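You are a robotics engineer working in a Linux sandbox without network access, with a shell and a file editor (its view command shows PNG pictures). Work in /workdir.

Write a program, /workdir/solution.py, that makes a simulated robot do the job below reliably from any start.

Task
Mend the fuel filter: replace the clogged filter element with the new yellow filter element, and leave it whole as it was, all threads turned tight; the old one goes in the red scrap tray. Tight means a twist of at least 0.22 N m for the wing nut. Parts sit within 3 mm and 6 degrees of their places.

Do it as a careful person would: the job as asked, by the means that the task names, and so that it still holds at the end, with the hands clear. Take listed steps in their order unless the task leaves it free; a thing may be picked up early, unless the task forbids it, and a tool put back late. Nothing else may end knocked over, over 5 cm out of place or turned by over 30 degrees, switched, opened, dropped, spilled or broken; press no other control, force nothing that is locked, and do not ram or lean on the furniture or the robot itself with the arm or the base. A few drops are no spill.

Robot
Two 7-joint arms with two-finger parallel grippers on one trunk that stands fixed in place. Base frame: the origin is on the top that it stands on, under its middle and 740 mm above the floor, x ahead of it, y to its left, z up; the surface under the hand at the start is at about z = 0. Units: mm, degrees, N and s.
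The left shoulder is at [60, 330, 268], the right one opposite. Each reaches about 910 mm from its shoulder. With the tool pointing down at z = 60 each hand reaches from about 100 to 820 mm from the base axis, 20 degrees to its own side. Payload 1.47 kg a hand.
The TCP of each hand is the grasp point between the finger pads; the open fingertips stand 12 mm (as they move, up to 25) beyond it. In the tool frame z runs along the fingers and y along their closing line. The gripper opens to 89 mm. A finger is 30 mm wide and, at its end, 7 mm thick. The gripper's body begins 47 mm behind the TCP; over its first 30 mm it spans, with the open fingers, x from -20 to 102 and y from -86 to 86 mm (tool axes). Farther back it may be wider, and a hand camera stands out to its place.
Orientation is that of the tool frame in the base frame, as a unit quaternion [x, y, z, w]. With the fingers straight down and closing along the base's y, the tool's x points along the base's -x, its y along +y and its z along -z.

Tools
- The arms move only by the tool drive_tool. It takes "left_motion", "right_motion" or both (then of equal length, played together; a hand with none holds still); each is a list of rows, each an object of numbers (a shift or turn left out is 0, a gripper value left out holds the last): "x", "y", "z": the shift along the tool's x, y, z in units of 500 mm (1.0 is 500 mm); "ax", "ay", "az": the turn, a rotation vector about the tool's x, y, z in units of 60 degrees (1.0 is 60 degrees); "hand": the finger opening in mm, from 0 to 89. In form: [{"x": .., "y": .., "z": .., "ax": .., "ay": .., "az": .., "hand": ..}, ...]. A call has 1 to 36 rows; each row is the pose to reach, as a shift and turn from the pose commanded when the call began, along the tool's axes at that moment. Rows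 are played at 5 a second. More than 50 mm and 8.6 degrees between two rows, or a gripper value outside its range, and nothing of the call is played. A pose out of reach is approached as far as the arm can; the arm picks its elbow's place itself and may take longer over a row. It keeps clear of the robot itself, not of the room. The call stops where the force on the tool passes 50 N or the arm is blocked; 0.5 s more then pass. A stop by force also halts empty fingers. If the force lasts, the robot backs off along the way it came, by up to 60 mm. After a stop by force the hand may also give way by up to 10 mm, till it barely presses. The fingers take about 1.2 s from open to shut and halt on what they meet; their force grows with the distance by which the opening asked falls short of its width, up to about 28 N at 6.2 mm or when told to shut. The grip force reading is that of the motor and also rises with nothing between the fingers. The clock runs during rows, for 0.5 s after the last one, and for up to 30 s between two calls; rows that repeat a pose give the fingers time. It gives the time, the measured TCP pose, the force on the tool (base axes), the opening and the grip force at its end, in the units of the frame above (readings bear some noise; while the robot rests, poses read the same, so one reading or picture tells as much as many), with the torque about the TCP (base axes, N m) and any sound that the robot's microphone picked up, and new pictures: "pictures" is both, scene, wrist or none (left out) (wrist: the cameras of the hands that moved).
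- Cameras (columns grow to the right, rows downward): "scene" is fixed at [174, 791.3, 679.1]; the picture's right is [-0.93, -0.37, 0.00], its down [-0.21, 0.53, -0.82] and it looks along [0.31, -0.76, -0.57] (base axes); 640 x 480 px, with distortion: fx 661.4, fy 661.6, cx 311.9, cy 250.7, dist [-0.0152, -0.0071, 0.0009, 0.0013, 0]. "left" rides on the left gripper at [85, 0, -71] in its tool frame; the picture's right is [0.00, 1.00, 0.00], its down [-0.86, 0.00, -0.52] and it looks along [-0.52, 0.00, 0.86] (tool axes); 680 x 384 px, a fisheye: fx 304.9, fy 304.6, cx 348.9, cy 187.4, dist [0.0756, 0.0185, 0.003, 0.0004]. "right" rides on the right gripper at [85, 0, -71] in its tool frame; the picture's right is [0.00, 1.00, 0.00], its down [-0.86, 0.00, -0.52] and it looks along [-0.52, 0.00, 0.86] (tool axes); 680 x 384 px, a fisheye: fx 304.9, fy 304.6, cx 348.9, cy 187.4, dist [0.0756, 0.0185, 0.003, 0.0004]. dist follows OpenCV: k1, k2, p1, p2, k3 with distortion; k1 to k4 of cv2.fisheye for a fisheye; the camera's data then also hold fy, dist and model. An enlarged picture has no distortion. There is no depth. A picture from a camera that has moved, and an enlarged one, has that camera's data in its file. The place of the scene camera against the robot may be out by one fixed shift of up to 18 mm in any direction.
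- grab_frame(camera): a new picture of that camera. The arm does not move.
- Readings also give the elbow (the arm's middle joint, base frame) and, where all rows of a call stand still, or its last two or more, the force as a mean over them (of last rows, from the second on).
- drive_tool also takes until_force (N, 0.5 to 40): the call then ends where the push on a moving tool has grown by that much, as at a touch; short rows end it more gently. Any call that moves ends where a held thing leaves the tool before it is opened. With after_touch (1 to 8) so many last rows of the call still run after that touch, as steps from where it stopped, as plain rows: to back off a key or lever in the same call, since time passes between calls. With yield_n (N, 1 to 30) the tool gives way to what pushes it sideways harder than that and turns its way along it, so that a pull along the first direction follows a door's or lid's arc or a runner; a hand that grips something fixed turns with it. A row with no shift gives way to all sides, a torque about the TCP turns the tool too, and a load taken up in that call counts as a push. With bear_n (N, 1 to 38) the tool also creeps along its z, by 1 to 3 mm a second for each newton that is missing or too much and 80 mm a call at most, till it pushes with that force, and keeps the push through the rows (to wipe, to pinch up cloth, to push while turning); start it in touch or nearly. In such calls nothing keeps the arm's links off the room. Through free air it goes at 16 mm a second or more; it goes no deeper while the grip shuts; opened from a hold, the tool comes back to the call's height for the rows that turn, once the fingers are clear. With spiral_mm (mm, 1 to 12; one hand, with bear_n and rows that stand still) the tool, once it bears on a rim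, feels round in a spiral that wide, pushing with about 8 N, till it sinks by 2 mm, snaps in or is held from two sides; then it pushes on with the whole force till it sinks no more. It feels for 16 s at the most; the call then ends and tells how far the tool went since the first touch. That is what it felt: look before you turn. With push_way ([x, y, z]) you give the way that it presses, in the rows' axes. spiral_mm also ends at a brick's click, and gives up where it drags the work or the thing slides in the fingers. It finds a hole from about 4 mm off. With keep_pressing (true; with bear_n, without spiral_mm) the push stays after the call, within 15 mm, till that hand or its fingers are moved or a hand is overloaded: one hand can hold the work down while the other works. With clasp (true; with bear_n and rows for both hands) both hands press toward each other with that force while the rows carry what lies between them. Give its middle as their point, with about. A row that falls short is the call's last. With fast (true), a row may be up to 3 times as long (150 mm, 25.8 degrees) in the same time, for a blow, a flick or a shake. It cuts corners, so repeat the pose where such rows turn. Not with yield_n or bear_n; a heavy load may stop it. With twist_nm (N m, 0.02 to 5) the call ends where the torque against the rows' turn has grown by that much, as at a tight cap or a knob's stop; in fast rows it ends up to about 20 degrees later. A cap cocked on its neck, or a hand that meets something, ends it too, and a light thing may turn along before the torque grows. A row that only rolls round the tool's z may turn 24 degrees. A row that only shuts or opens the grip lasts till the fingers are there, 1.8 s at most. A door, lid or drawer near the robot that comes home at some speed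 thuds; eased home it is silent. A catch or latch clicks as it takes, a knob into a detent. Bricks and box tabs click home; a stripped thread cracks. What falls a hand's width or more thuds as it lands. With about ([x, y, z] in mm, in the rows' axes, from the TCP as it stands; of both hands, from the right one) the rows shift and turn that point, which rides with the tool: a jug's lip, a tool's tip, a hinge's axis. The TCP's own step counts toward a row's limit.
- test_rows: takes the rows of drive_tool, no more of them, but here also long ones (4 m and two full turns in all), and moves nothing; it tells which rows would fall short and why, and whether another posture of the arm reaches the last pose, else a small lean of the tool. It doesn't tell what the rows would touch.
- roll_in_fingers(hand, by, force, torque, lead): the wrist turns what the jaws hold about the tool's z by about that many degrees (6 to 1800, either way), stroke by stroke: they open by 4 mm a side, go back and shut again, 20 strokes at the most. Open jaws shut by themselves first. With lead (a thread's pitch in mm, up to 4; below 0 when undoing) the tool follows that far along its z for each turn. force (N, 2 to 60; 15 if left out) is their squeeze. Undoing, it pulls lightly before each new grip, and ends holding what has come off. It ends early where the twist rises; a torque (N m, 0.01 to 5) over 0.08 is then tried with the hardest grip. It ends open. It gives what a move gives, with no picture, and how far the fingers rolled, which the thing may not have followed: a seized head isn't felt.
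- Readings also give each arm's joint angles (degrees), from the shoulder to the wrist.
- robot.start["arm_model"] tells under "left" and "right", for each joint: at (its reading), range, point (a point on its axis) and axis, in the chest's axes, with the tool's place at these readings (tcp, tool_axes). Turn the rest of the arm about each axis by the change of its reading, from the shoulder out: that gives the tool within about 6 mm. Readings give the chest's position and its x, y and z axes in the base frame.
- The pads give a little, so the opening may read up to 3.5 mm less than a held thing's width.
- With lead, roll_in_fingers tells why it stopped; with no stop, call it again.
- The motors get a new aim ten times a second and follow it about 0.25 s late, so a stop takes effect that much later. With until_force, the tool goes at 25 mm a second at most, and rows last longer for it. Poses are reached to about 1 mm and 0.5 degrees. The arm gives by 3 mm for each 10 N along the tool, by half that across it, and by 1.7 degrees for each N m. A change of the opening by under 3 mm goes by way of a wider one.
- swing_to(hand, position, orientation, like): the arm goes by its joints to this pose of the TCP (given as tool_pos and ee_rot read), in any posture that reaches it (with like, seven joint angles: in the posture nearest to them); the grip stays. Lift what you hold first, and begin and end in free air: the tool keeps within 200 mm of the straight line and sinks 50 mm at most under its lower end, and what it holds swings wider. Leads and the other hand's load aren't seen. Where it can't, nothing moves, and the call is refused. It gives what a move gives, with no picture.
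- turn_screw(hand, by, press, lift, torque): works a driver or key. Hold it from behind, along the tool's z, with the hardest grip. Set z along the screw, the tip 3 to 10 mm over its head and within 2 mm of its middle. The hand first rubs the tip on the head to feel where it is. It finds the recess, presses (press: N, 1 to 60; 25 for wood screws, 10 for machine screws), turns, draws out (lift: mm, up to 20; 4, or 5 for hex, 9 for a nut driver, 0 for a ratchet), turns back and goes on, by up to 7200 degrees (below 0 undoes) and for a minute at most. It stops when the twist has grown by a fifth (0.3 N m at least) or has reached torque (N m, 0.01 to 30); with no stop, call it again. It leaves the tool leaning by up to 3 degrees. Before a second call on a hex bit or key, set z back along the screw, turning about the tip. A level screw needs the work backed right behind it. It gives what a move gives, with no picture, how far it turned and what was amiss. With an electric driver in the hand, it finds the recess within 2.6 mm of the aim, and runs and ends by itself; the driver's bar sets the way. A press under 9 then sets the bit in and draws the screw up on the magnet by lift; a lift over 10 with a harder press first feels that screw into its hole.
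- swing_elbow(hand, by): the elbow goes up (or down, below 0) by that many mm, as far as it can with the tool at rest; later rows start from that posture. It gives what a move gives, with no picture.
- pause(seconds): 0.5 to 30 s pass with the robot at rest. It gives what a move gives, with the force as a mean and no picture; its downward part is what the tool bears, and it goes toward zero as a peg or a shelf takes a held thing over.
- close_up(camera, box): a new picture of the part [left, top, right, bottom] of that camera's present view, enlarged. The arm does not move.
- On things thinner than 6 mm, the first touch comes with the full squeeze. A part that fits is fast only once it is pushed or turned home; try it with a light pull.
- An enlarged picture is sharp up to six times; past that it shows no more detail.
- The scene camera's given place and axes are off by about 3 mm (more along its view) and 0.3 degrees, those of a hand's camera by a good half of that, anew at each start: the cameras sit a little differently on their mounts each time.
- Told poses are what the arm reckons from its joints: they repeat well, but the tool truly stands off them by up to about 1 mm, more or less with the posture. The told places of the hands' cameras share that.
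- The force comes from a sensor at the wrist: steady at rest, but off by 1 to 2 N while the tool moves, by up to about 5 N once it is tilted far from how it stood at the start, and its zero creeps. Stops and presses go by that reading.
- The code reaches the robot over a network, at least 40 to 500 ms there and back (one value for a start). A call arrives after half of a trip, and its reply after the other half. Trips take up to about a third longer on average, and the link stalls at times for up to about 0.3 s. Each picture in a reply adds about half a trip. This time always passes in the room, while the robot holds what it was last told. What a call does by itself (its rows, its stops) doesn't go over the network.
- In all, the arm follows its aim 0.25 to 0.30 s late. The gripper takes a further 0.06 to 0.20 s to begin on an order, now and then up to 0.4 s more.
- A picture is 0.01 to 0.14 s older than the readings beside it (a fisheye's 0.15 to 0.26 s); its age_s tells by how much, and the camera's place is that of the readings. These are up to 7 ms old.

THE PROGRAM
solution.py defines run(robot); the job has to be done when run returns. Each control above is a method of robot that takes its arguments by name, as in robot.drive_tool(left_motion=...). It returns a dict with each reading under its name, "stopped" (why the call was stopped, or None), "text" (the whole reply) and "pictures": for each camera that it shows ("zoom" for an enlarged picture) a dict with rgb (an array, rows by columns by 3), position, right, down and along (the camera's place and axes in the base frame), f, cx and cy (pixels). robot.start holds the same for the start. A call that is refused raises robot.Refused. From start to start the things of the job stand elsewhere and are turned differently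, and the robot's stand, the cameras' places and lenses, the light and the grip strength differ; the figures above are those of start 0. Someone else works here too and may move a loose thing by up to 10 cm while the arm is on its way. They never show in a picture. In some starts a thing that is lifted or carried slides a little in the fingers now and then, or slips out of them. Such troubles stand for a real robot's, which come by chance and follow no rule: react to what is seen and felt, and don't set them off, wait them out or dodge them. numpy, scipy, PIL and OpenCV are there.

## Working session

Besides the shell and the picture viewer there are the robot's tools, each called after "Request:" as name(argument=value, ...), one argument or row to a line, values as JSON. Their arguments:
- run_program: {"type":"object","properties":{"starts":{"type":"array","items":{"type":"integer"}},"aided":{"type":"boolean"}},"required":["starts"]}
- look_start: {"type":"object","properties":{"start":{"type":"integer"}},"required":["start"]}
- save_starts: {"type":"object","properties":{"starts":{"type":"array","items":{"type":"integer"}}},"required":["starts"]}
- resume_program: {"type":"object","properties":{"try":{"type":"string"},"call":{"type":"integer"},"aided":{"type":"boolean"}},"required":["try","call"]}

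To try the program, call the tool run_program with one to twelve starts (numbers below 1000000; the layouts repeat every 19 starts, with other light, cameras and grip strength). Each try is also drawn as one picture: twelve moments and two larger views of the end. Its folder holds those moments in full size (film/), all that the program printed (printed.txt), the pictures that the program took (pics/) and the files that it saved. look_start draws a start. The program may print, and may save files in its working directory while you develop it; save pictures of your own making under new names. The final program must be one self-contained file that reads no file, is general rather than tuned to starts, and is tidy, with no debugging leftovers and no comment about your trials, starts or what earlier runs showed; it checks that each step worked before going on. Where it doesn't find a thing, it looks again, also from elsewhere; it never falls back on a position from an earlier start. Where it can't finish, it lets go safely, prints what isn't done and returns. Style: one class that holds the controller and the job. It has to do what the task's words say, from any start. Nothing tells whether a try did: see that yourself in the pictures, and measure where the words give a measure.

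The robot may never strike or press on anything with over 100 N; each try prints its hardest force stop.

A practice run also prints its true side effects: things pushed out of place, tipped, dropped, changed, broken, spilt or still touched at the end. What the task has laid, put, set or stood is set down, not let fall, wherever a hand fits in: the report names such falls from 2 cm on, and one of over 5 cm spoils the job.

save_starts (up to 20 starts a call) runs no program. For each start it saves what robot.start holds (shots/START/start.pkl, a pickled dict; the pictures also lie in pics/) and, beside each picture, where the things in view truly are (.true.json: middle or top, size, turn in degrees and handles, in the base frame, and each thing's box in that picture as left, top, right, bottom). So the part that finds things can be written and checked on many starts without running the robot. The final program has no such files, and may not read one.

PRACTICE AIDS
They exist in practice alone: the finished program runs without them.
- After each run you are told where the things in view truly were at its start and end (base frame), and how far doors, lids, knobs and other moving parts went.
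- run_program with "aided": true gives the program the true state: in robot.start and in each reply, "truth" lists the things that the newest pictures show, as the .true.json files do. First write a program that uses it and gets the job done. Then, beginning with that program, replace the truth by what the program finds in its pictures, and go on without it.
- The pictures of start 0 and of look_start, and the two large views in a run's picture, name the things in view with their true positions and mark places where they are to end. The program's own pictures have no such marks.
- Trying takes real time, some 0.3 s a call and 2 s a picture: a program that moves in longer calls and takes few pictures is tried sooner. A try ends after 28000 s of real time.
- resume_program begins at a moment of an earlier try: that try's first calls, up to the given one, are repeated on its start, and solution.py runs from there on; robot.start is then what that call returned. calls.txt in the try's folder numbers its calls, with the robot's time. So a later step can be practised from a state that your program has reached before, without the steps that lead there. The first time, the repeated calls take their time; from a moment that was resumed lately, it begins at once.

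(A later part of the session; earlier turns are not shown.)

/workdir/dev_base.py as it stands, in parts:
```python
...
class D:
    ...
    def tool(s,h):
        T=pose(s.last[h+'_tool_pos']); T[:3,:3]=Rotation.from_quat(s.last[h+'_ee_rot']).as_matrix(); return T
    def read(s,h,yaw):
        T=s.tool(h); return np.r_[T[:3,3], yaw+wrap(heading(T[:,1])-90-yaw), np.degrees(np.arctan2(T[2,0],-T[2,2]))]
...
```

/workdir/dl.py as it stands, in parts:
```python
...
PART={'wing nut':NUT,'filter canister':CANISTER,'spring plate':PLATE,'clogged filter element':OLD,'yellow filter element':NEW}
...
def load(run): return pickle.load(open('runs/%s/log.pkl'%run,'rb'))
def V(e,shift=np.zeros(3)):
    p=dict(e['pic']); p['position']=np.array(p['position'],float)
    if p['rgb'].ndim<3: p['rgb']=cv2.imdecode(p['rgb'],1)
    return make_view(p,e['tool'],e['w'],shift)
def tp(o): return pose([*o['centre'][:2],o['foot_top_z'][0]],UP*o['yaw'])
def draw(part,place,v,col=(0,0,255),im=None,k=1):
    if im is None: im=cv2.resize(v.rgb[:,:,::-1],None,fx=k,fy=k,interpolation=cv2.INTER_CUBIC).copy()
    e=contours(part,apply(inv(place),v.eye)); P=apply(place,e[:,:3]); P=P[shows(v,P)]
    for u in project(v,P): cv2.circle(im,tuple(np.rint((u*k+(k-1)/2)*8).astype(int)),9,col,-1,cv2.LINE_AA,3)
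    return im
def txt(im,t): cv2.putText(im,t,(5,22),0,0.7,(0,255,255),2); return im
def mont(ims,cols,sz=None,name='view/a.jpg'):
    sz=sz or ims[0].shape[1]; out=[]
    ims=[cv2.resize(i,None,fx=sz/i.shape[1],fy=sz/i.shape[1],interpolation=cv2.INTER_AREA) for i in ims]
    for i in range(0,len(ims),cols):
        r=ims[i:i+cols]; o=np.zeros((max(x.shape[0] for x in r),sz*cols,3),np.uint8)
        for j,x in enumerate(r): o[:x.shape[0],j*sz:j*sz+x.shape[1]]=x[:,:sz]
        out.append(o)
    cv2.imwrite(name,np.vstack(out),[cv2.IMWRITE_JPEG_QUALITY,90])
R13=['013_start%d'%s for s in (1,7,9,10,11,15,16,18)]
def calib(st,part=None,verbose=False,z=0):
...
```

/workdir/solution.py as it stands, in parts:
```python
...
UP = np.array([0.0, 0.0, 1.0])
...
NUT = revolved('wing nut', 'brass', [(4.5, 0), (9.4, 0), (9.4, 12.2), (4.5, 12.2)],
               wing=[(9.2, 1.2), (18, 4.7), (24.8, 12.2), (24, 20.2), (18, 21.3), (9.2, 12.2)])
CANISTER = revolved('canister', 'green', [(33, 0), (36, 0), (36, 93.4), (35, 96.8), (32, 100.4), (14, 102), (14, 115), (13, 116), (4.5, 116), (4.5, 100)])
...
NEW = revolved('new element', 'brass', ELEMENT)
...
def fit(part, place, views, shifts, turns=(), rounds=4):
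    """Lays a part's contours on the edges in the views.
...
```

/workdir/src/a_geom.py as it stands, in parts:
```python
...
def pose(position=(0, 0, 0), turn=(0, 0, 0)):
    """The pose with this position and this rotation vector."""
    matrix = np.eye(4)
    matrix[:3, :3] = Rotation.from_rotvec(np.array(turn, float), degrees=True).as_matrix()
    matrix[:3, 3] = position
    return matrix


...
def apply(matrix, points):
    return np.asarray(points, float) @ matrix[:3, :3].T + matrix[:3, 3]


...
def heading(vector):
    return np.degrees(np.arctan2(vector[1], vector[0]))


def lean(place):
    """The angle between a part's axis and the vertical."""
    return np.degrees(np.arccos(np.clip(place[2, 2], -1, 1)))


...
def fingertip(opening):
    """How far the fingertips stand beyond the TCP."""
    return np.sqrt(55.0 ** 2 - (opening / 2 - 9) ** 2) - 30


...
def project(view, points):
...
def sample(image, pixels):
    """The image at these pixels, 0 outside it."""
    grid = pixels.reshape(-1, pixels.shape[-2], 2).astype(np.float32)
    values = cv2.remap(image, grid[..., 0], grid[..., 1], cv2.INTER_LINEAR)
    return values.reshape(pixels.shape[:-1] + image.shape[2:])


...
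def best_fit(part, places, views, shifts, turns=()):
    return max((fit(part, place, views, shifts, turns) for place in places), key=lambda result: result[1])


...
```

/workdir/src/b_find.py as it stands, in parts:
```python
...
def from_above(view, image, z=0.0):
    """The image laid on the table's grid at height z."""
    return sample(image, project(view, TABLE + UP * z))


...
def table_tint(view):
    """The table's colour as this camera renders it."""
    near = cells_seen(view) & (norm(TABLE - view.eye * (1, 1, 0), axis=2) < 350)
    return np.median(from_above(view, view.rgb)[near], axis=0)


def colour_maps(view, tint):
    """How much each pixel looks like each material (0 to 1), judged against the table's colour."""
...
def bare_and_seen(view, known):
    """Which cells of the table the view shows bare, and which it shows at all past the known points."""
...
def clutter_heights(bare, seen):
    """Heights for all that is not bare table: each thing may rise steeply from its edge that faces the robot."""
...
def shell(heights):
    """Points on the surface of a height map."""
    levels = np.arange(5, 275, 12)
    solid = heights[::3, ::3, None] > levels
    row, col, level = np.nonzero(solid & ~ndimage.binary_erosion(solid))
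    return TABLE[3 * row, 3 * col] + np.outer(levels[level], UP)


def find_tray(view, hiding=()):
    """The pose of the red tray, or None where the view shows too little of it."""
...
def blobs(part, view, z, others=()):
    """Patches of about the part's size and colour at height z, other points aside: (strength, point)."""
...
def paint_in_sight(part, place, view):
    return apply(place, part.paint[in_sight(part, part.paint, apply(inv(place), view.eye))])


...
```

```bash
cd /workdir && cat x2.py && cat x1.py && cat t5.py && cat t4.py
```

```text
GR={'wing nut':(27,45,174),'filter canister':(88,89,50),'spring plate':(30,45,130),'clogged filter element':(75,80,58)}
def extra(r): return ' | '.join(l[:230] for l in r['text'].split('\n') if not l.startswith(('left_','right_','time','chest')) and 'joints allow' not in l)
def run(robot):
    s=D(robot); h='right'; F=s.foot('wing nut')[:2]
    try:
        s.go('left',[480,580,400,0,0])
        for y in(0,-90,-179):
            s.go(h,[330,60,330,y,0]); s.note(robot.pause(seconds=0.5)); p=s.note(robot.grab_frame(camera='scene'))['pictures']['scene']
            u=project(make_view(p,np.eye(4),0,np.zeros(3)),np.array([330,60,420.])); b=[u[0]-200,u[1]-150,u[0]+200,u[1]+150]; b=np.clip(b,0,[640,480,640,480])
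            if b[2]-b[0]>50 and b[3]-b[1]>50: s.keep('hand',s.note(robot.close_up(camera='scene',box=[int(x) for x in b]))['pictures']['zoom'],h)
        s.go(h,[*F,300,-90,0]); s.unscrew(F)
        for (name,(up,op,seat)),park in zip(GR.items(),((-130,-70),(110,-130),(-20,-140),None)):
            if name!='wing nut':
                s.go(h,[*F,290,0,0],hand=op); s.go(h,[*F,seat+up,0,0],step=20); s.grip(h,0)
            print('==',name)
            for off in((1,0),(0,1.5),(-2,0),(2,-2),(0,3.5)):
                if 'element' in name: off=np.array(off)*1.6
                s.go(h,np.r_[s.stance[h][:2],185+up,0,0],step=15); 
                if s.w(h)<5: print('lost'); raise SystemError
                s.go(h,np.r_[F+off,185+up,0,0])
                r=s.go(h,np.r_[F+off,seat+up-4,0,0],step=5,until_force=4); t=s.tool(h)[:3,3]-[*F,seat+up]; print(off,'stop',t.round(1),r[h+'_ft_force'],end=' ')
                if t[2]>1.5:
                    t0=r['time']; r=s.drive(h,[{}]*2,bear_n=8,spiral_mm=5); print('\n    spiral',(s.tool(h)[:3,3]-[*F,seat+up]).round(1),r[h+'_ft_force'],round(r['time']-t0),extra(r),end=' ')
                    s.note(robot.grab_frame(camera=h)); o=s.truth[name]; print(o['centre'],o['foot_top_z'],o['tilt'],end='')
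                print()
            if park is None: break
            s.go(h,np.r_[s.stance[h][:2],190+up,0,0],step=15); s.go(h,np.r_[F+park,190+up,0,0]); s.go(h,np.r_[F+park,20+up,0,0]); s.go(h,np.r_[F+park,up-5,0,0],step=5,until_force=3); s.grip(h,op); s.go(h,np.r_[F+park,290,0,0])
    except Exception as e:
        import traceback; traceback.print_exc()
    s.save()
GR={'wing nut':(27,45,19),'filter canister':(88,89,72),'spring plate':(30,45,20),'clogged filter element':(75,80,56),'yellow filter element':(75,80,56)}
def run(robot):
    s=D(robot); h='right'; rng=np.random.default_rng(int(abs(robot.start['left_tool_pos'][0]*10+robot.start['pictures']['left']['f']*100)))
    F=s.foot('wing nut')[:2]
    try:
        for hand,st,like in(('left',[300,380,400,0,15],[55,-55,-30,120,-25,105,-145]),('right',[300,-140,400,0,15],[35,-15,5,105,0,95,-140])):
            T=tool_pose(st)
            try:
                s.note(robot.swing_to(hand=hand,position=list(map(float,st[:3])),orientation=list(map(float,Rotation.from_matrix(T[:3,:3]).as_quat())),like=like))
                s.aim[hand]=s.tool(hand); s.stance[hand]=s.read(hand,0); print(hand,s.last[hand+'_joint angles'],s.stance[hand].round(1))
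            except robot.Refused as e: print('swing refused',str(e)[:200]); s.go(hand,st)
        s.look('survey','left'); s.look('survey',h); s.go('left',[250,480,400,0,0]); s.look('survey','left')
        s.go(h,[*F,330,0,0]); s.look('survey',h)
        for y,z in((0,270),(0,203),(-90,203),(-179,203),(-179,270),(-90,270)):
            s.go(h,[*F,z,y,0]); s.zoom('cal',h,[*F,172],40)
        s.unscrew(F)
        for name,part in NAMES.items():
            up,op,wd=GR[name]
            for k in range(3):
                if name!='wing nut' or k:
                    p=s.foot(name); yaw=wrap(s.truth[name]['yaw'],180) if part is NUT else 0
                    if yaw>40: yaw-=180
                    z=max(s.stance[h][2],290)
                    if not s.can(h,[*p[:2],z,yaw,0],[*p[:2],p[2]+up,yaw,0]): print('no reach',name); break
                    s.go(h,[*s.stance[h][:2],z,s.stance[h][3],0]); s.go(h,[*p[:2],z,yaw,0],hand=op); s.go(h,[*p[:2],p[2]+part.height+75,yaw,0])
                    s.zoom('hover '+name,h,p+part.middle,part.size*0.6); p=s.foot(name)
                    r=s.go(h,[*p[:2],p[2]+up,yaw,0],step=15,until_force=10)
                    if r['stopped']: print('blocked',name); s.go(h,[*p[:2],z,yaw,0]); break
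                    s.zoom('around '+name,h,p+part.middle,part.size*0.6); s.grip(h,0)
                top=np.r_[F,192+up,0,0]
                s.go(h,np.r_[s.stance[h][:2],top[2],s.stance[h][3:]]); s.go(h,top)
                s.zoom('held '+name,h,np.r_[F,192+part.height*0.7],part.size*0.6)
                if s.w(h)>5:
                    a=np.radians(rng.choice([-150,-120,-60,150,60] if k else [-150,-120,-60])+rng.uniform(-15,15)); d=np.array([np.cos(a),np.sin(a)]); t=rng.uniform(15,170)
                    g=np.r_[F+d*min(t,110),top[2:]]; s.go(h,g)
                    if t>110: s.go(h,np.r_[F+d*t,top[2]-(t-110)*2.5,0,0])
                    s.drive(h,[{'hand':min(89,wd+8)}]); at=s.stance[h].copy()
                else: at=s.stance[h].copy(); t=-1
                s.go(h,[*at[:2],330,0,0],hand=89); s.truth.pop(name,None); s.look('search '+name,h)
                if name not in s.truth:
                    s.go(h,[F[0]-40,F[1]-100,380,0,20]); s.look('search '+name,h); s.go(h,[F[0]-40,F[1]-100,380,0,0])
                if name not in s.truth: s.note(robot.grab_frame(camera='scene'))
                if name not in s.truth: print(name,'GONE'); break
                o=s.truth[name]; c=np.array(o['centre']); print(name[:12],'at',(at[:2]-F).round(),'z',round(at[2]-up),'->',(c[:2]-F).round(),'foot',o['foot_top_z'][0],'tilt',o['tilt'])
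                for yaw in(0,-90,-179):
                    g=[*c[:2],260 if c[0]<400 else 330,yaw,0]
                    if norm(c[:2]-F)<130: g[2]=280
                    if s.can(h,g): s.go(h,g); s.zoom('fallen '+name,h,c,part.size*0.5+30)
                s.go(h,[*s.stance[h][:2],300,0,0])
                far=np.abs(c[:2]-F)-(61,82)
                if o['tilt']>3 or o['foot_top_z'][0]>1 or far.max()<(50 if part.radius>26 else 35): break
                if any(norm(s.foot(n)[:2]-c[:2])<110 for n in NAMES if n!=name and n in s.truth and norm(s.foot(n)[:2]-F)>5) or (np.abs(c[:2]-F+(0,285))-(65,85)).max()<60: break
            if name in s.truth and norm(s.foot(name)[:2]-F)<8 and part is not NEW: print('still on stud'); 
    except Exception as e:
        import traceback; traceback.print_exc()
    s.save()
exec(open('dl.py').read())
def block(lo,hi,sp=8): return np.array(list(itertools.product(*[np.linspace(a,b,int((b-a)/sp)+2) for a,b in zip(lo,hi)])))
ims=[]
for r in R13:
    L=load(r); S=[e for e in L if e['tag']=='survey']; T={}
    for e in L: T={**e['truth'],**T}
    F=np.r_[T['wing nut']['centre'][:2],0]
    known=np.vstack([block((-61,-80,0),(61,80,18))+F,block((-20,-82,0),(20,82,40))+F,apply(tp(T['filter canister']),CANISTER.skin),apply(tp(T['wing nut']),NUT.skin),apply(tp(T['yellow filter element']),NEW.skin),block((-65,-85,0),(65,85,35))+F+(0,-285,0)]+[ring(63 if z<20 else 50,z,10)[:,:3]+(x,y,0) for z in range(0,300,12) for x,y in((60,330),(60,-330),(0,0))])
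    B=[];Sn=[]
    for e in S:
        v=V(e); v.colours=colour_maps(v,table_tint(v)); b,s=bare_and_seen(v,known); B.append(b); Sn.append(s)
    im=from_above(V(S[1]),V(S[1]).rgb)[0][:,:,::-1].copy(); cl=np.any(Sn,0)&~np.any(B,0); im[cl]=im[cl]//2+np.uint8([0,0,127]); im[~np.any(Sn,0)]//=2
    o=T['leaflet']; P=apply(pose([*o['centre'][:2],0],UP*o['yaw']),np.array([[1,1,0],[1,-1,0],[-1,-1,0],[-1,1,0]])*np.array(o['size'])/2)
    cv2.polylines(im,[((P[:,:2]-TABLE[0,0,:2])/CELL)[:,::-1].astype(np.int32)],True,(0,255,255),1); ims.append(im)
mont(ims,4,460)
exec(open('dl.py').read())
ims=[]; rng=np.random.default_rng(0)
for r in R13:
    L=load(r); c=calib([e for e in L if e['tag']=='cal'])[1]; tint=table_tint(V([e for e in L if e['tag']=='survey'][1]))
    gs=[list(g) for k,g in itertools.groupby(L,key=lambda e:e['tag']) if k.startswith('fallen')]
    for g in gs:
        name=g[0]['tag'][7:]; part=PART[name]; o=g[-1]['truth'][name]; vs=[V(e,c) for e in g[:2]]
        for v in vs: v.colours=colour_maps(v,tint)
        c0=np.array(o['centre'])+rng.uniform(-12,12,3); print(r[9:],name[:9],o['tilt'],end=': ')
        for n in(1,2):
            P=recognise(part,vs[:n],c0)
            print(None if P is None else ((apply(P,part.middle)-o['centre']).round(1).tolist(),round(lean(P))),end=' ')
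        # wrong part on the same pictures
        other={'wing nut':PLATE,'spring plate':NUT,'clogged filter element':NEW,'yellow filter element':OLD,'filter canister':OLD}[name]
        print('FALSE POSITIVE' if recognise(other,vs[:1],c0) is not None else '')
```

View /workdir/start0/pics/000_scene.png

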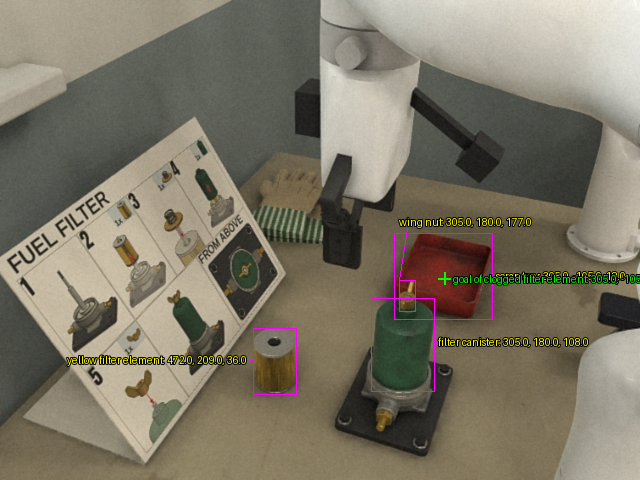

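```bash
cd /workdir && cat > t6.py <<'EOF'
exec(open('dl.py').read())
ims=[]
for r in R13[:4]:
    L=load(r); S=[e for e in L if e['tag']=='survey']
    for e in S: ims.append(V(e).rgb[:,:,::-1])
mont(ims,4,480)
L=load(R13[0]); T={}
for e in L: T={**e['truth'],**T}
for k,o in T.items(): print(k,{a:b for a,b in o.items() if a!='name'})
EOF
rm -f view/a.jpg; python3 t6.py
```

```text
red scrap tray {'top': [305.0, -105.0, 4.0], 'size': [158.0, 118.0], 'yaw': -90.0}
scrap tray {'centre': [305.0, -105.0, 18.0], 'size': [170.0, 130.0, 35.0], 'yaw': -90.0, 'tilt': 0, 'foot_top_z': [0.0, 35.0]}
leaflet {'centre': [513.0, 220.0, 133.0], 'size': [420.0, 193.0, 265.0], 'yaw': -80.0, 'tilt': 0, 'foot_top_z': [0.0, 265.0]}
wing nut {'centre': [305.0, 180.0, 177.0], 'size': [50.0, 19.0, 22.0], 'yaw': -90.0, 'tilt': 0, 'foot_top_z': [166.0, 188.0]}
filter canister {'centre': [305.0, 180.0, 108.0], 'size': [72.0, 72.0, 116.0], 'yaw': -90.0, 'tilt': 0, 'foot_top_z': [50.0, 166.0]}
spring plate {'centre': [305.0, 180.0, 139.0], 'size': [42.0, 42.0, 17.0], 'yaw': -90.0, 'tilt': 0, 'foot_top_z': [130.0, 147.0]}
clogged filter element {'centre': [305.0, 180.0, 94.0], 'size': [56.0, 56.0, 72.0], 'yaw': -90.0, 'tilt': 0, 'foot_top_z': [58.0, 130.0]}
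work gloves {'centre': [633.0, -242.0, 13.0], 'size': [270.0, 161.0, 26.0], 'yaw': -78.0, 'tilt': 0, 'foot_top_z': [0.0, 26.0]}
yellow filter element {'centre': [187.0, 198.0, 36.0], 'size': [56.0, 56.0, 72.0], 'yaw': -138.0, 'tilt': 0, 'foot_top_z': [0.0, 72.0]}
```

View /workdir/view/a.jpg

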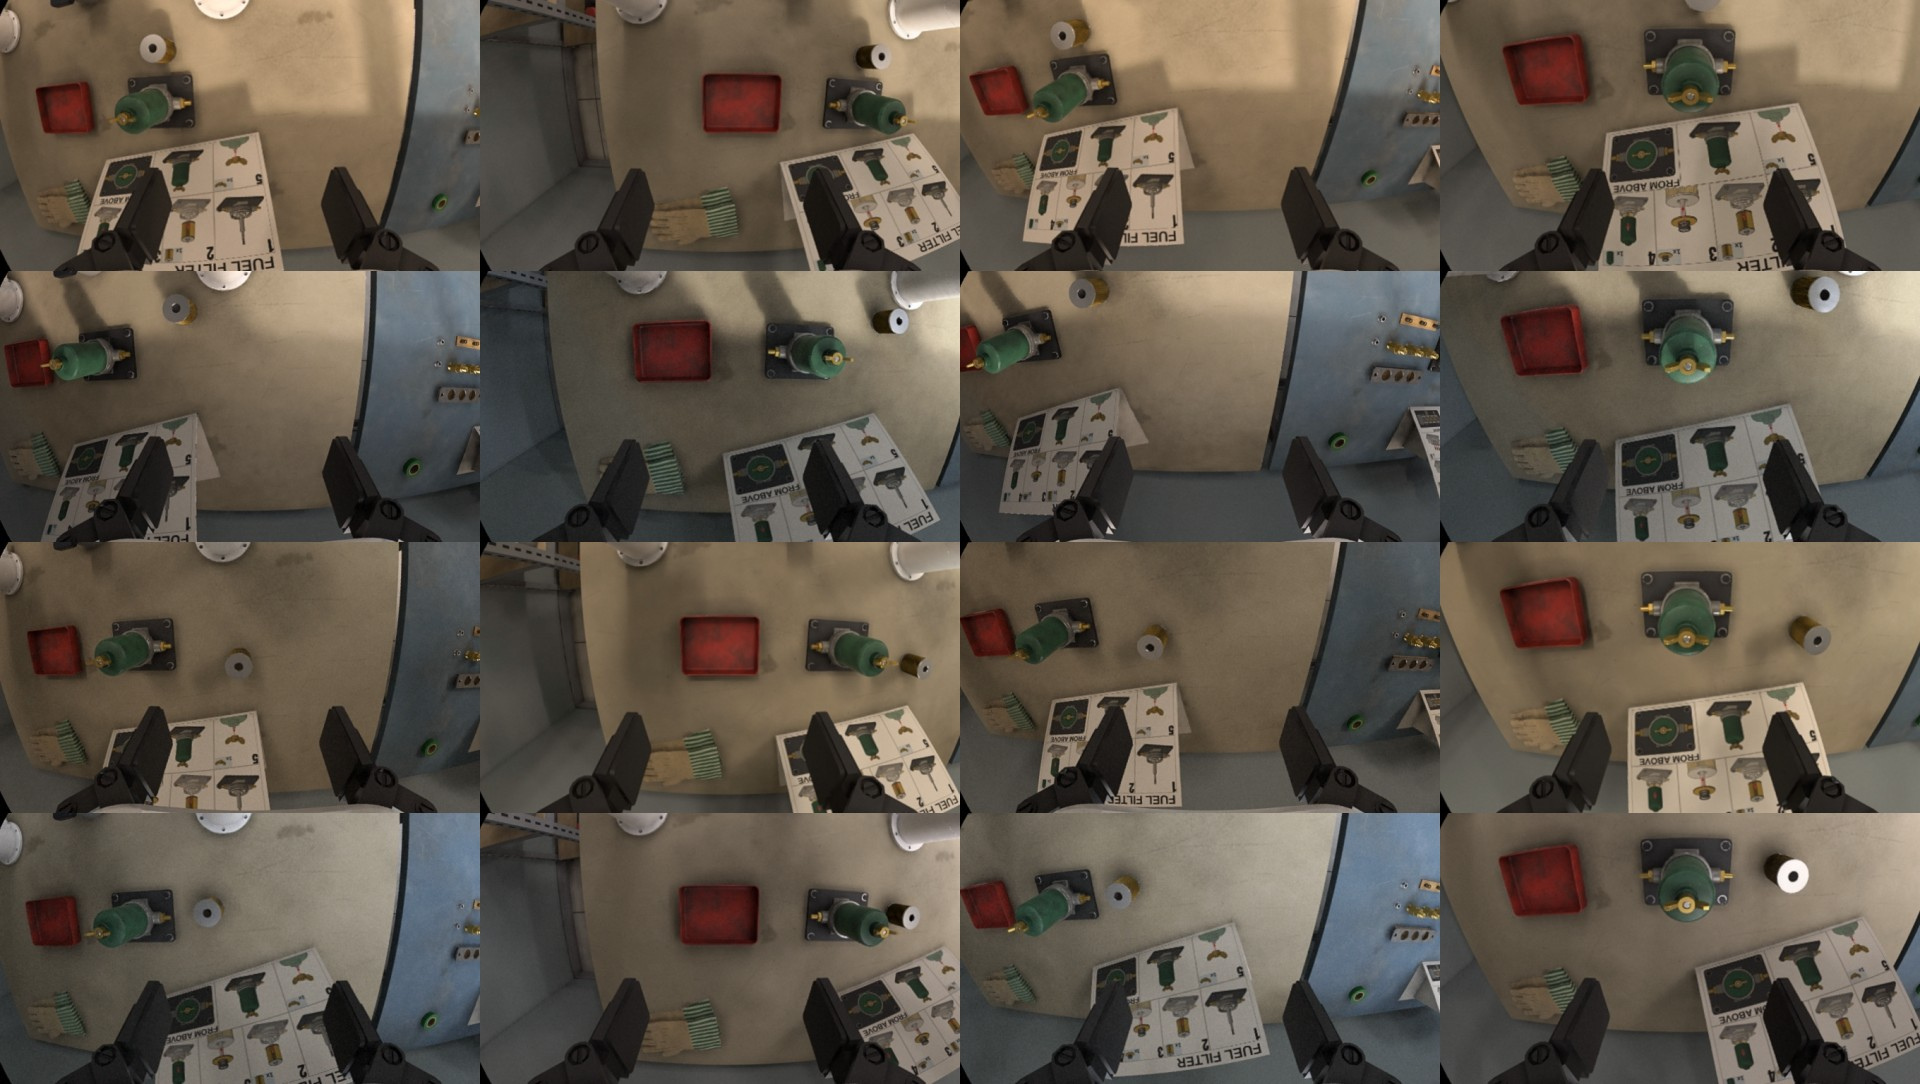

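```bash
cd /workdir && cat > t6.py <<'EOF'
exec(open('dl.py').read())
ims=[]
for r in R13:
    L=load(r); S=[e for e in L if e['tag']=='survey']; T={}
    for e in L: T={**e['truth'],**T}
    vs=[V(e) for e in S[:2]]
    for v in vs: v.colours=colour_maps(v,table_tint(v))
    t0=time.process_time()
    F=np.array([*T['wing nut']['centre'][:2],0]); N=np.array([*T['yellow filter element']['centre'][:2],0])
    print(r,F,N)
    for v in vs:
        b=blobs(CANISTER,v,108)[:3]; out=[]
        for s,p in b:
            P,q=fit(CANISTER,pose(p-CANISTER.middle),[v],[8*X,8*Y]); out.append((round(float(s),2),(p-F)[:2].round().tolist(),(P[:2,3]-F[:2]).round(1).tolist(),round(q,2)))
        print('   can',out)
    fl=pose(F,UP*-90)
    known=np.vstack([apply(fl,FILTER_BODY),apply(pose(F+UP*50),CANISTER.skin),apply(pose(F+UP*166,-90*UP),NUT.skin)])
    for v in vs:
        b=blobs(NEW,v,36,known)[:3]; out=[]
        for s,p in b:
            P,q=fit(NEW,pose(p-NEW.middle),[v],[8*X,8*Y]); out.append((round(float(s),2),(p-N)[:2].round().tolist(),(P[:2,3]-N[:2]).round(1).tolist(),round(q,2)))
        print('   new',out)
    tr=[find_tray(v,known) for v in vs]
    print('   tray',[None if t is None else ((t[:2,3]-T['scrap tray']['centre'][:2]).round(1).tolist(),round(heading(t[:,0]))) for t in tr], round(time.process_time()-t0,1))
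    known=np.vstack([known,POSTS,apply(tr[1],TRAY_BLOCK),apply(pose(N),NEW.skin)])
    B,Sn=zip(*[bare_and_seen(v,known) for v in vs])
    H=clutter_heights(np.any(B,0),np.any(Sn,0)); sh=shell(H)
    im=from_above(vs[1],vs[1].rgb)[:,:,::-1].copy(); im[H>0]=im[H>0]//2; im[...,2]+=(H*0.45).astype(np.uint8); im[~np.any(Sn,0)]//=3
    o=T['leaflet']; P=apply(pose([*o['centre'][:2],0],UP*o['yaw']),np.array([[1,1,0],[1,-1,0],[-1,-1,0],[-1,1,0]])*np.array(o['size'])/2)
    cv2.polylines(im,[((P[:,:2]-TABLE[0,0,:2])/CELL)[:,::-1].astype(np.int32)],True,(0,255,255),1); ims.append(im); print('   shell',len(sh))
mont(ims,4,460)
EOF
rm -f view/a.jpg; python3 t6.py
```

```text
013_start1 [305. 180.   0.] [187. 198.   0.]
   can [(0.46, [-5.0, 4.0], [-2.9, -2.6], 0.3), (0.32, [223.0, -232.0], [216.3, -235.1], 0.02), (0.28, [211.0, 596.0], [204.7, 622.2], 0.03)]
   can [(0.48, [-1.0, -4.0], [-0.4, -0.7], 0.35), (0.39, [231.0, -332.0], [222.0, -329.7], 0.05), (0.16, [135.0, 24.0], [123.8, 26.7], 0.04)]
   new [(0.32, [461.0, 22.0], [482.8, 19.4], 0.07), (0.23, [5.0, 18.0], [-0.8, 17.8], 0.15), (0.2, [569.0, -54.0], [577.6, -74.8], 0.03)]
   new [(0.37, [1.0, -22.0], [-0.6, -1.2], 0.45), (0.17, [449.0, 266.0], [450.2, 263.2], -0.02), (0.1, [249.0, 190.0], [234.3, 174.9], 0.04)]
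   tray [([-1.0, -3.0], 93), ([1.0, -1.0], 93)] 3.0
   shell 6909
013_start7 [255.  30.   0.] [168. 243.   0.]
   can [(0.51, [1.0, 2.0], [-1.6, 0.3], 0.3), (0.49, [245.0, -190.0], [232.6, -178.8], 0.02), (0.32, [257.0, 746.0], [244.7, 743.1], 0.03)]
   can [(0.44, [1.0, -2.0], [-0.5, 0.4], 0.26), (0.35, [249.0, -298.0], [238.1, -293.8], 0.04), (0.27, [333.0, 506.0], [333.4, 505.8], -0.01)]
   new [(0.18, [8.0, 21.0], [3.5, 16.2], 0.1), (0.09, [296.0, -39.0], [297.3, -21.5], 0.11)]
   new [(0.43, [4.0, -19.0], [-0.9, 2.0], 0.59), (0.12, [552.0, -151.0], [561.8, -174.4], 0.11), (0.1, [300.0, -7.0], [315.0, -22.3], 0.1)]
   tray [([-3.0, 5.0], 93), ([-3.0, -3.0], 87)] 2.9
   shell 11097
013_start9 [305. 130.   0.] [344. 364.   0.]
   can [(0.49, [-5.0, 6.0], [-1.6, 0.6], 0.29), (0.34, [223.0, -210.0], [210.8, -210.2], 0.03), (0.28, [219.0, 646.0], [229.0, 648.5], 0.03)]
   can [(0.5, [-1.0, -2.0], [1.7, -0.0], 0.33), (0.36, [235.0, -322.0], [222.4, -315.7], 0.07), (0.14, [339.0, 462.0], [343.4, 446.7], 0.04)]
   new [(0.14, [192.0, -16.0], [182.5, 18.9], 0.16), (0.09, [-28.0, 0.0], [-2.4, -1.1], 0.45), (0.07, [412.0, -148.0], [407.0, -157.6], 0.02)]
   new [(0.5, [-4.0, -20.0], [1.9, 2.0], 0.45), (0.11, [196.0, 20.0], [206.8, 1.3], 0.08), (0.04, [252.0, -332.0], [259.5, -332.7], 0.16)]
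   tray [([-1.0, 3.0], 87), ([1.0, -1.0], 87)] 3.0
   shell 7451
013_start10 [305. 130.   0.] [291. 302.   0.]
   can [(0.5, [-1.0, 2.0], [0.8, -2.1], 0.28), (0.36, [223.0, -218.0], [223.8, -221.5], 0.03), (0.22, [-173.0, 630.0], [-173.5, 631.5], 0.02)]
   can [(0.48, [-5.0, -2.0], [-2.5, 0.1], 0.33), (0.32, [231.0, -322.0], [224.5, -307.3], 0.06), (0.23, [187.0, 70.0], [171.7, 67.8], 0.07)]
   new [(0.35, [393.0, 154.0], [411.1, 164.4], 0.13), (0.19, [417.0, 10.0], [391.0, 27.0], 0.08), (0.12, [157.0, 210.0], [158.7, 202.4], 0.06)]
   new [(0.44, [-7.0, -18.0], [-2.5, -0.1], 0.5), (0.3, [385.0, 410.0], [368.9, 452.1], 0.09), (0.11, [153.0, 242.0], [165.9, 232.6], 0.06)]
   tray [([1.7, -3.7], 87), ([-1.0, -3.0], 93)] 3.0
   shell 8756
013_start11 [305. -20.   0.] [209. 266.   0.]
   can [(0.49, [-1.0, -4.0], [-0.4, -4.4], 0.29), (0.23, [79.0, 648.0], [84.8, 618.2], 0.03), (0.21, [-181.0, 796.0], [-186.7, 800.3], 0.01)]
   can [(0.41, [-5.0, -4.0], [-1.3, 0.2], 0.33), (0.28, [251.0, 520.0], [265.5, 520.4], 0.0), (0.22, [315.0, -168.0], [297.6, -143.1], 0.07)]
   new [(0.11, [3.0, 22.0], [-1.3, 0.1], 0.45), (0.06, [271.0, -446.0], [278.9, -465.9], 0.08), (0.04, [339.0, -334.0], [310.2, -337.9], 0.06)]
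   new [(0.45, [-1.0, -18.0], [-1.7, 3.0], 0.63), (0.19, [459.0, -314.0], [443.4, -332.6], 0.08), (0.08, [499.0, -170.0], [502.2, -140.3], 0.16)]
   tray [([-1.0, -1.0], 87), ([-3.0, -1.0], 87)] 2.8
   shell 9165
013_start15 [255.  30.   0.] [190. 181.   0.]
   can [(0.51, [1.0, -2.0], [-0.3, -2.7], 0.28), (0.44, [249.0, -194.0], [238.2, -196.1], 0.01), (0.24, [257.0, 746.0], [247.4, 740.9], 0.05)]
   can [(0.43, [1.0, -6.0], [1.9, -2.4], 0.28), (0.31, [253.0, -294.0], [238.1, -288.8], 0.05), (0.19, [165.0, 138.0], [156.2, 140.7], 0.04)]
   new [(0.24, [6.0, 19.0], [0.4, 23.1], 0.08), (0.1, [230.0, 135.0], [235.5, 139.7], 0.06)]
   new [(0.35, [6.0, -25.0], [1.7, -3.4], 0.45), (0.28, [434.0, 235.0], [452.6, 249.8], 0.12), (0.08, [230.0, 163.0], [245.0, 152.6], 0.05)]
   tray [([-1.0, 1.0], 87), ([2.3, -2.3], 93)] 2.7
   shell 11227
013_start16 [255.  30.   0.] [223. 166.   0.]
   can [(0.51, [1.0, 2.0], [-0.2, -1.0], 0.2), (0.32, [249.0, -194.0], [237.1, -199.9], 0.02), (0.31, [257.0, 746.0], [253.4, 741.3], 0.02)]
   can [(0.45, [-3.0, 2.0], [-1.5, 3.8], 0.23), (0.3, [249.0, -294.0], [237.4, -283.0], 0.05), (0.2, [213.0, 202.0], [204.3, 202.2], 0.04)]
   new [(0.32, [481.0, 70.0], [501.9, 71.8], 0.1), (0.26, [1.0, 22.0], [0.2, 1.0], 0.44), (0.11, [265.0, 214.0], [267.6, 186.0], 0.1)]
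   new [(0.33, [1.0, -18.0], [-1.3, 5.2], 0.5), (0.09, [265.0, 254.0], [270.4, 230.9], 0.09)]
   tray [([-1.7, 5.7], 93), ([-1.0, 3.0], 87)] 2.9
   shell 10496
013_start18 [255. 130.   0.] [370. 169.   0.]
   can [(0.5, [-3.0, 2.0], [-1.9, -1.6], 0.28), (0.45, [249.0, -218.0], [237.1, -215.7], 0.02), (0.23, [269.0, 646.0], [271.2, 651.3], 0.02)]
   can [(0.48, [-3.0, -6.0], [-1.3, -3.2], 0.41), (0.37, [245.0, -322.0], [236.0, -317.2], 0.08), (0.21, [249.0, 130.0], [242.4, 134.9], 0.05)]
   new [(0.3, [-14.0, 15.0], [-1.3, -1.0], 0.34), (0.27, [386.0, -5.0], [357.1, 5.5], 0.14), (0.22, [386.0, 139.0], [391.6, 129.4], 0.05)]
   new [(0.23, [-10.0, -29.0], [-14.0, -38.8], 0.15), (0.11, [158.0, 287.0], [155.3, 288.0], -0.01)]
   tray [([-3.0, -1.0], 93), ([-1.0, -5.0], 93)] 2.9
   shell 9290
```

View /workdir/view/a.jpg

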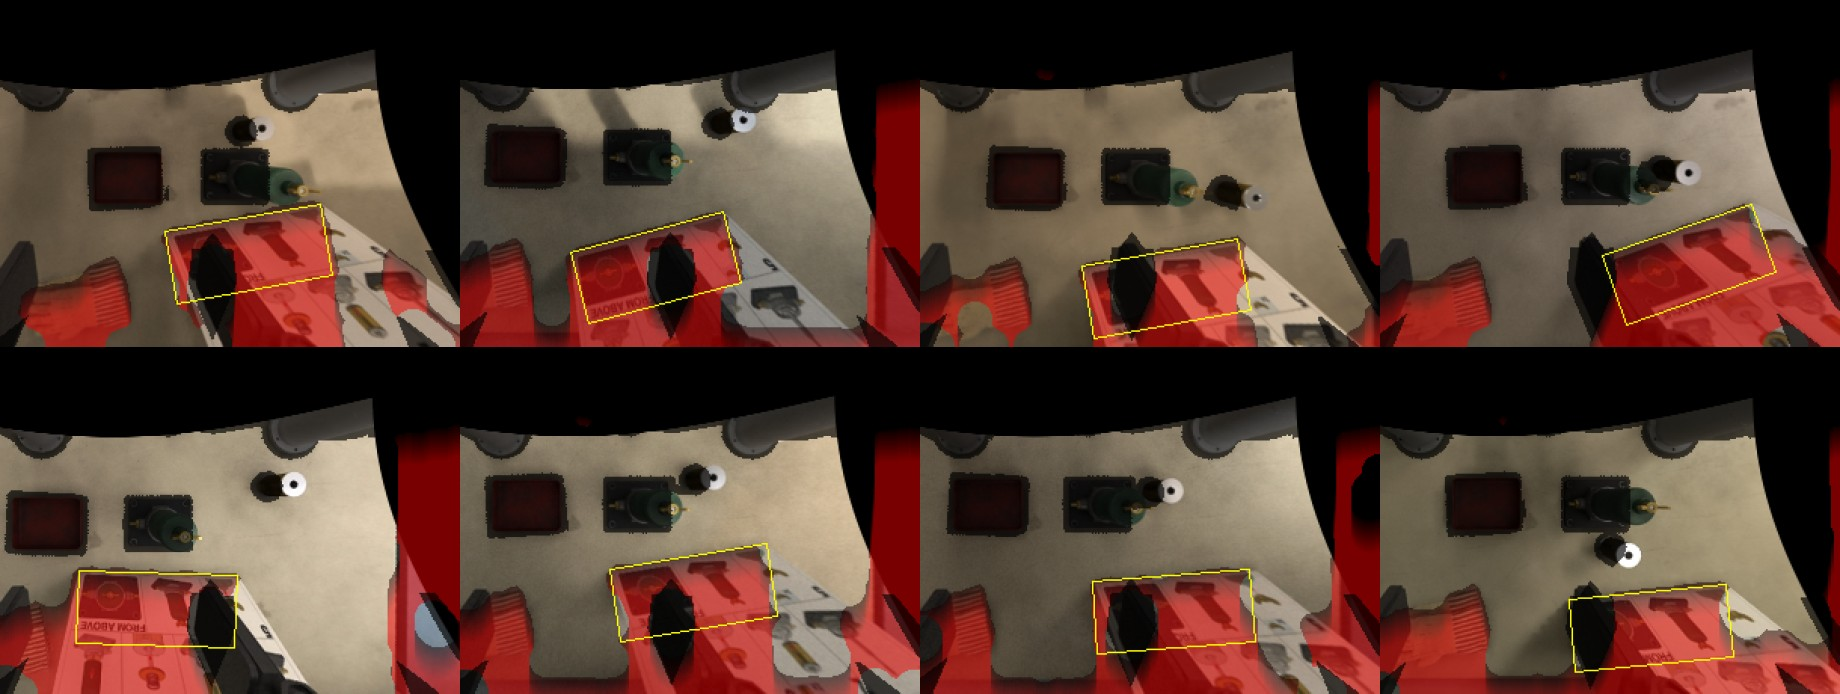

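```bash
cd /workdir && ls runs | tr '\n' ' ' | cut -c1-900; echo; grep -n "twist_nm" e*.py | cut -c1-260; for f in $(grep -l twist_nm e*.py); do echo "== $f"; cat $f | cut -c1-240 | head -50; done
```

```text
002_start0 003_start3 004_start0 005_start0 006_start0 007_start0 008_start0 009_start4 010_start0 010_start12 010_start13 010_start14 010_start2 010_start5 010_start6 010_start8 011_start12 011_start14 011_start24 011_start27 011_start6 011_start8 012_start13 013_start1 013_start10 013_start11 013_start15 013_start16 013_start18 013_start7 013_start9 014_start0 014_start4 

e7.py:42:            s.rel(h,az=180,z=0.625,n=12,twist_nm=0.3)
== e7.py
class Lost(Exception): pass
class J(B):
    def w(s,h): return s.last[h+'_gripper_width']
    def where(s, name, h):
        s.truth.pop(name, None); s.pic(h)
        if name not in s.truth: s.pic('scene')
        o = s.truth[name]; s.tr(name)
        return np.array([*o['centre'][:2], o['foot_top_z'][0]]), o
    def go(s,h,p,R=None,width=None,**k):
        r = s.move(h,p,R,**k)
        if r['stopped'] and 'until_force' not in k: s.show(h,'STOP'); print(r['stopped'])
        if width and abs(s.w(h)-width) > 3:
            s.show(h,'LOST'); print('   time', r['time'], 'target', p); s.rest(h); s.pic(h); s.pic('scene'); s.tr(); raise Lost()
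        return r
    def take(s,h,p,up,width,opening,R,top):
        s.go(h,[p[0],p[1],top],R,grip=opening); s.go(h,[p[0],p[1],p[2]+up+45],R)
        s.go(h,[p[0],p[1],p[2]+up],R,step=5,until_force=4); s.show(h,'at')
        s.grip(h,0); s.rest(h,'shut')
        s.go(h,[p[0],p[1],p[2]+up+6],R,step=2,width=width); s.rest(h,'up6')
        s.go(h,[p[0],p[1],top],R,step=15,width=width); s.rest(h,'up')
    def put(s,h,p,up,width,opening,R,top,slow=12):
        s.go(h,[p[0],p[1],top],R,width=width); s.pic(h); s.tr(s.cur)
        s.go(h,[p[0],p[1],p[2]+up+slow],R,width=width)
        s.go(h,[p[0],p[1],p[2]+up-4],R,step=3,until_force=4,width=width); s.rest(h,'put')
        s.grip(h,opening); s.go(h,[p[0],p[1],top],R); s.where(s.cur,h)
    def unscrew(s,F):
        h='right'
        s.go(h,F+[0,0,260],down(0)); s.go(h,F+[0,0,260],down(-90),grip=45); s.go(h,F+[0,0,193],down(-90))
        s.grip(h,0); s.rel(h,az=-90,z=-0.3,n=6)
        for i in range(16):
            s.grip(h,66); s.rel(h,az=180,n=8); s.grip(h,0); s.rel(h,az=-180,z=-0.625,n=10)
            if i<9: continue
            s.drive(h,[{'z':-2/500}]*4)
            if s.last[h+'_mean force'][2] > -2: break
            s.rel(h,z=2)
        print('strokes',i+1); s.show(h)
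    def screw(s,F):
        h='right'
        s.go(h,F+[0,0,230],down(0),width=19); s.go(h,F+[0,0,210],down(0),width=19)
        s.go(h,F+[0,0,195],down(0),step=1,until_force=3); s.rest(h,'nut touch'); s.where('wing nut',h)
        for i in range(18):
            s.rel(h,az=180,z=0.625,n=12,twist_nm=0.3)
            st = s.last['stopped']
            if i<3 or st: s.rest(h,'turned'); s.where('wing nut',h)
            if st: print(st); break
            if i<3:
                s.drive(h,[{'z':-2/500}]*4); s.show(h,'pull'); s.rel(h,z=2)
            s.grip(h,66); s.rel(h,az=-180,n=8); s.grip(h,0)
        for i in range(6):
            s.rel(h,az=2); s.rest(h,'more')
```

```bash
cd /workdir && cat > t7.py <<'EOF'
exec(open('dl.py').read())
from collections import defaultdict
res=defaultdict(list)
for r in R13:
    L=load(r); c=calib([e for e in L if e['tag']=='cal'])[1]; tint=table_tint(V([e for e in L if e['tag']=='survey'][1]))
    for e in L:
        k,_,name=e['tag'].partition(' ')
        if k not in('hover','held') or name not in e['truth']: continue
        part=PART[name]; o=e['truth'][name]; v=V(e,c); v.colours=colour_maps(v,tint)
        if k=='held' and e['w']<5: res['emptyw'].append(e['w']); continue
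        if o['tilt']>2: continue
        P=tp(o)
        if k=='hover':
            Q,q=fit(part,pose([3,-2,0])@P,[v],[5*X,5*Y],[5*UP]*bool(part.wing))
            pts=paint_in_sight(part,Q,v); col=sample(v.colours[part.colour],project(v,pts)).mean() if len(pts) else -1
            Q2,q2=fit(part,pose([0,0,3])@P,[v],[0.5*X,0.5*Y,5*UP],[5*UP]*bool(part.wing))
            res[k,name,'stud' if P[2,3]>20 else 'table'].append('%.2f/%.1f/c%.1f/z%.1f'%(q,norm(Q[:2,3]-P[:2,3]),col,Q2[2,3]-P[2,3]))
        else:
            x,y,z=v.tool[:3,:3].T
            G=pose(v.tool[:3,3]-UP*(part.top_grip[0]+fingertip(part.top_grip[2])-part.top_grip[1]),UP*0)
            Q,q=best_fit(part,[pose(z*s)@G for s in(0,10)],[v],[2*x,0.5*y,5*z],[3*y]+[3*z]*bool(part.wing))
            res[k,name].append('%.2f/x%.1f/z%.1f/l%.0f/w%.0f'%(q,Q[0,3]-P[0,3],Q[2,3]-P[2,3],lean(Q),e['w']))
for k,v in res.items(): print(k,*v)
EOF
python3 t7.py
```

```text
('held', 'wing nut') 0.46/x-2.6/z1.9/l1/w19 0.48/x-1.3/z1.2/l2/w19 0.43/x-1.0/z3.0/l0/w19 0.52/x-1.7/z2.2/l3/w19 0.46/x-1.4/z0.6/l1/w19 0.39/x-2.1/z2.1/l0/w19 0.46/x-0.8/z0.7/l2/w19 0.47/x-1.0/z1.3/l1/w19 0.43/x-0.9/z1.3/l0/w19
('hover', 'filter canister', 'stud') 0.38/1.7/c0.7/z-0.7 0.48/0.4/c0.8/z-0.2 0.42/1.0/c0.9/z0.9 0.47/0.5/c0.8/z-0.2 0.47/0.2/c0.8/z-0.3 0.38/0.6/c0.8/z0.6 0.34/0.3/c0.7/z-1.5 0.40/0.7/c0.7/z-1.0
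('held', 'filter canister') 0.41/x-2.3/z0.2/l1/w72 0.43/x-0.5/z0.0/l1/w72 0.51/x-0.4/z1.6/l0/w72 0.46/x0.3/z0.2/l0/w72 0.45/x-1.6/z0.4/l1/w72 0.40/x-1.2/z0.9/l0/w72 0.43/x0.4/z-0.6/l0/w72 0.50/x0.5/z-0.2/l0/w72 0.50/x0.6/z-0.2/l0/w72
('hover', 'spring plate', 'stud') 0.36/1.7/c0.8/z0.3 0.29/0.5/c0.7/z0.9 0.26/1.2/c0.8/z1.9 0.33/0.8/c0.7/z1.4 0.01/2.9/c0.0/z0.8 0.28/0.4/c0.7/z0.7 0.26/0.6/c0.6/z-0.8 0.34/0.4/c0.8/z0.5
('held', 'spring plate') 0.35/x-0.4/z-2.6/l5/w20 0.31/x0.7/z-2.4/l5/w20 0.36/x-0.6/z0.8/l2/w20 0.32/x-0.2/z-1.6/l2/w20 0.32/x2.7/z-6.6/l6/w20 0.33/x0.8/z-3.0/l4/w19 0.30/x-0.5/z-1.3/l5/w20 0.31/x2.0/z-3.8/l5/w20 0.32/x0.9/z-3.2/l5/w20
('hover', 'clogged filter element', 'stud') 0.44/0.5/c0.7/z-0.8 0.38/0.3/c0.7/z-1.7 0.52/0.4/c0.8/z0.5 0.41/0.7/c0.7/z-1.1 0.08/15.5/c0.2/z11.4 0.49/0.3/c0.8/z-0.1 0.27/0.1/c0.7/z-2.4 0.38/1.0/c0.7/z-1.6
('held', 'clogged filter element') 0.55/x-0.7/z-1.1/l1/w56 0.56/x0.9/z-0.3/l0/w56 0.60/x0.5/z0.6/l0/w56 0.53/x1.0/z-0.2/l0/w56 0.54/x0.4/z-1.3/l0/w56 0.51/x-0.6/z0.1/l0/w56 0.57/x0.9/z-1.4/l0/w56 0.56/x0.8/z-1.2/l0/w56
('hover', 'yellow filter element', 'table') 0.34/1.0/c0.7/z-2.1 0.40/1.0/c0.6/z-1.4 0.27/2.2/c0.6/z-2.8 0.31/0.6/c0.6/z-2.4
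('held', 'yellow filter element') 0.51/x0.1/z-0.8/l0/w54 0.51/x2.3/z-1.3/l0/w56 0.55/x1.1/z-1.2/l0/w54
('hover', 'spring plate', 'table') 0.31/0.3/c0.8/z0.1 0.31/0.6/c0.8/z-0.6
('hover', 'clogged filter element', 'table') 0.43/0.1/c0.6/z-1.4
emptyw 0.0
('hover', 'wing nut', 'table') 0.45/0.5/c0.8/z-1.0
('hover', 'filter canister', 'table') 0.45/0.5/c0.7/z-0.6
```

```bash
cd /workdir && cat > t8.py <<'EOF'
exec(open('dl.py').read())
ims=[]
for nm in('spring plate','wing nut'):
  n=0
  for r in R13:
    L=load(r); c=calib([e for e in L if e['tag']=='cal'])[1]
    for e in L:
        if e['tag']=='held '+nm and e['w']>5 and n<2:
            n+=1; v=V(e,c); o=e['truth'][nm]; part=PART[nm]; P=tp(o); x,y,z=v.tool[:3,:3].T
            Q,q=fit(part,P,[v],[x,y],[3*z]*bool(part.wing))
            ims+=[v.rgb[:,:,::-1].copy(),txt(draw(part,Q,v),'%.2f %s'%(q,(Q-P)[:3,3].round(1)))]; print(v.rgb.shape)
            break
mont(ims,4,500)
EOF
rm -f view/a.jpg; python3 t8.py
```

```text
(680, 680, 3)
(680, 680, 3)
(680, 680, 3)
(680, 680, 3)
```

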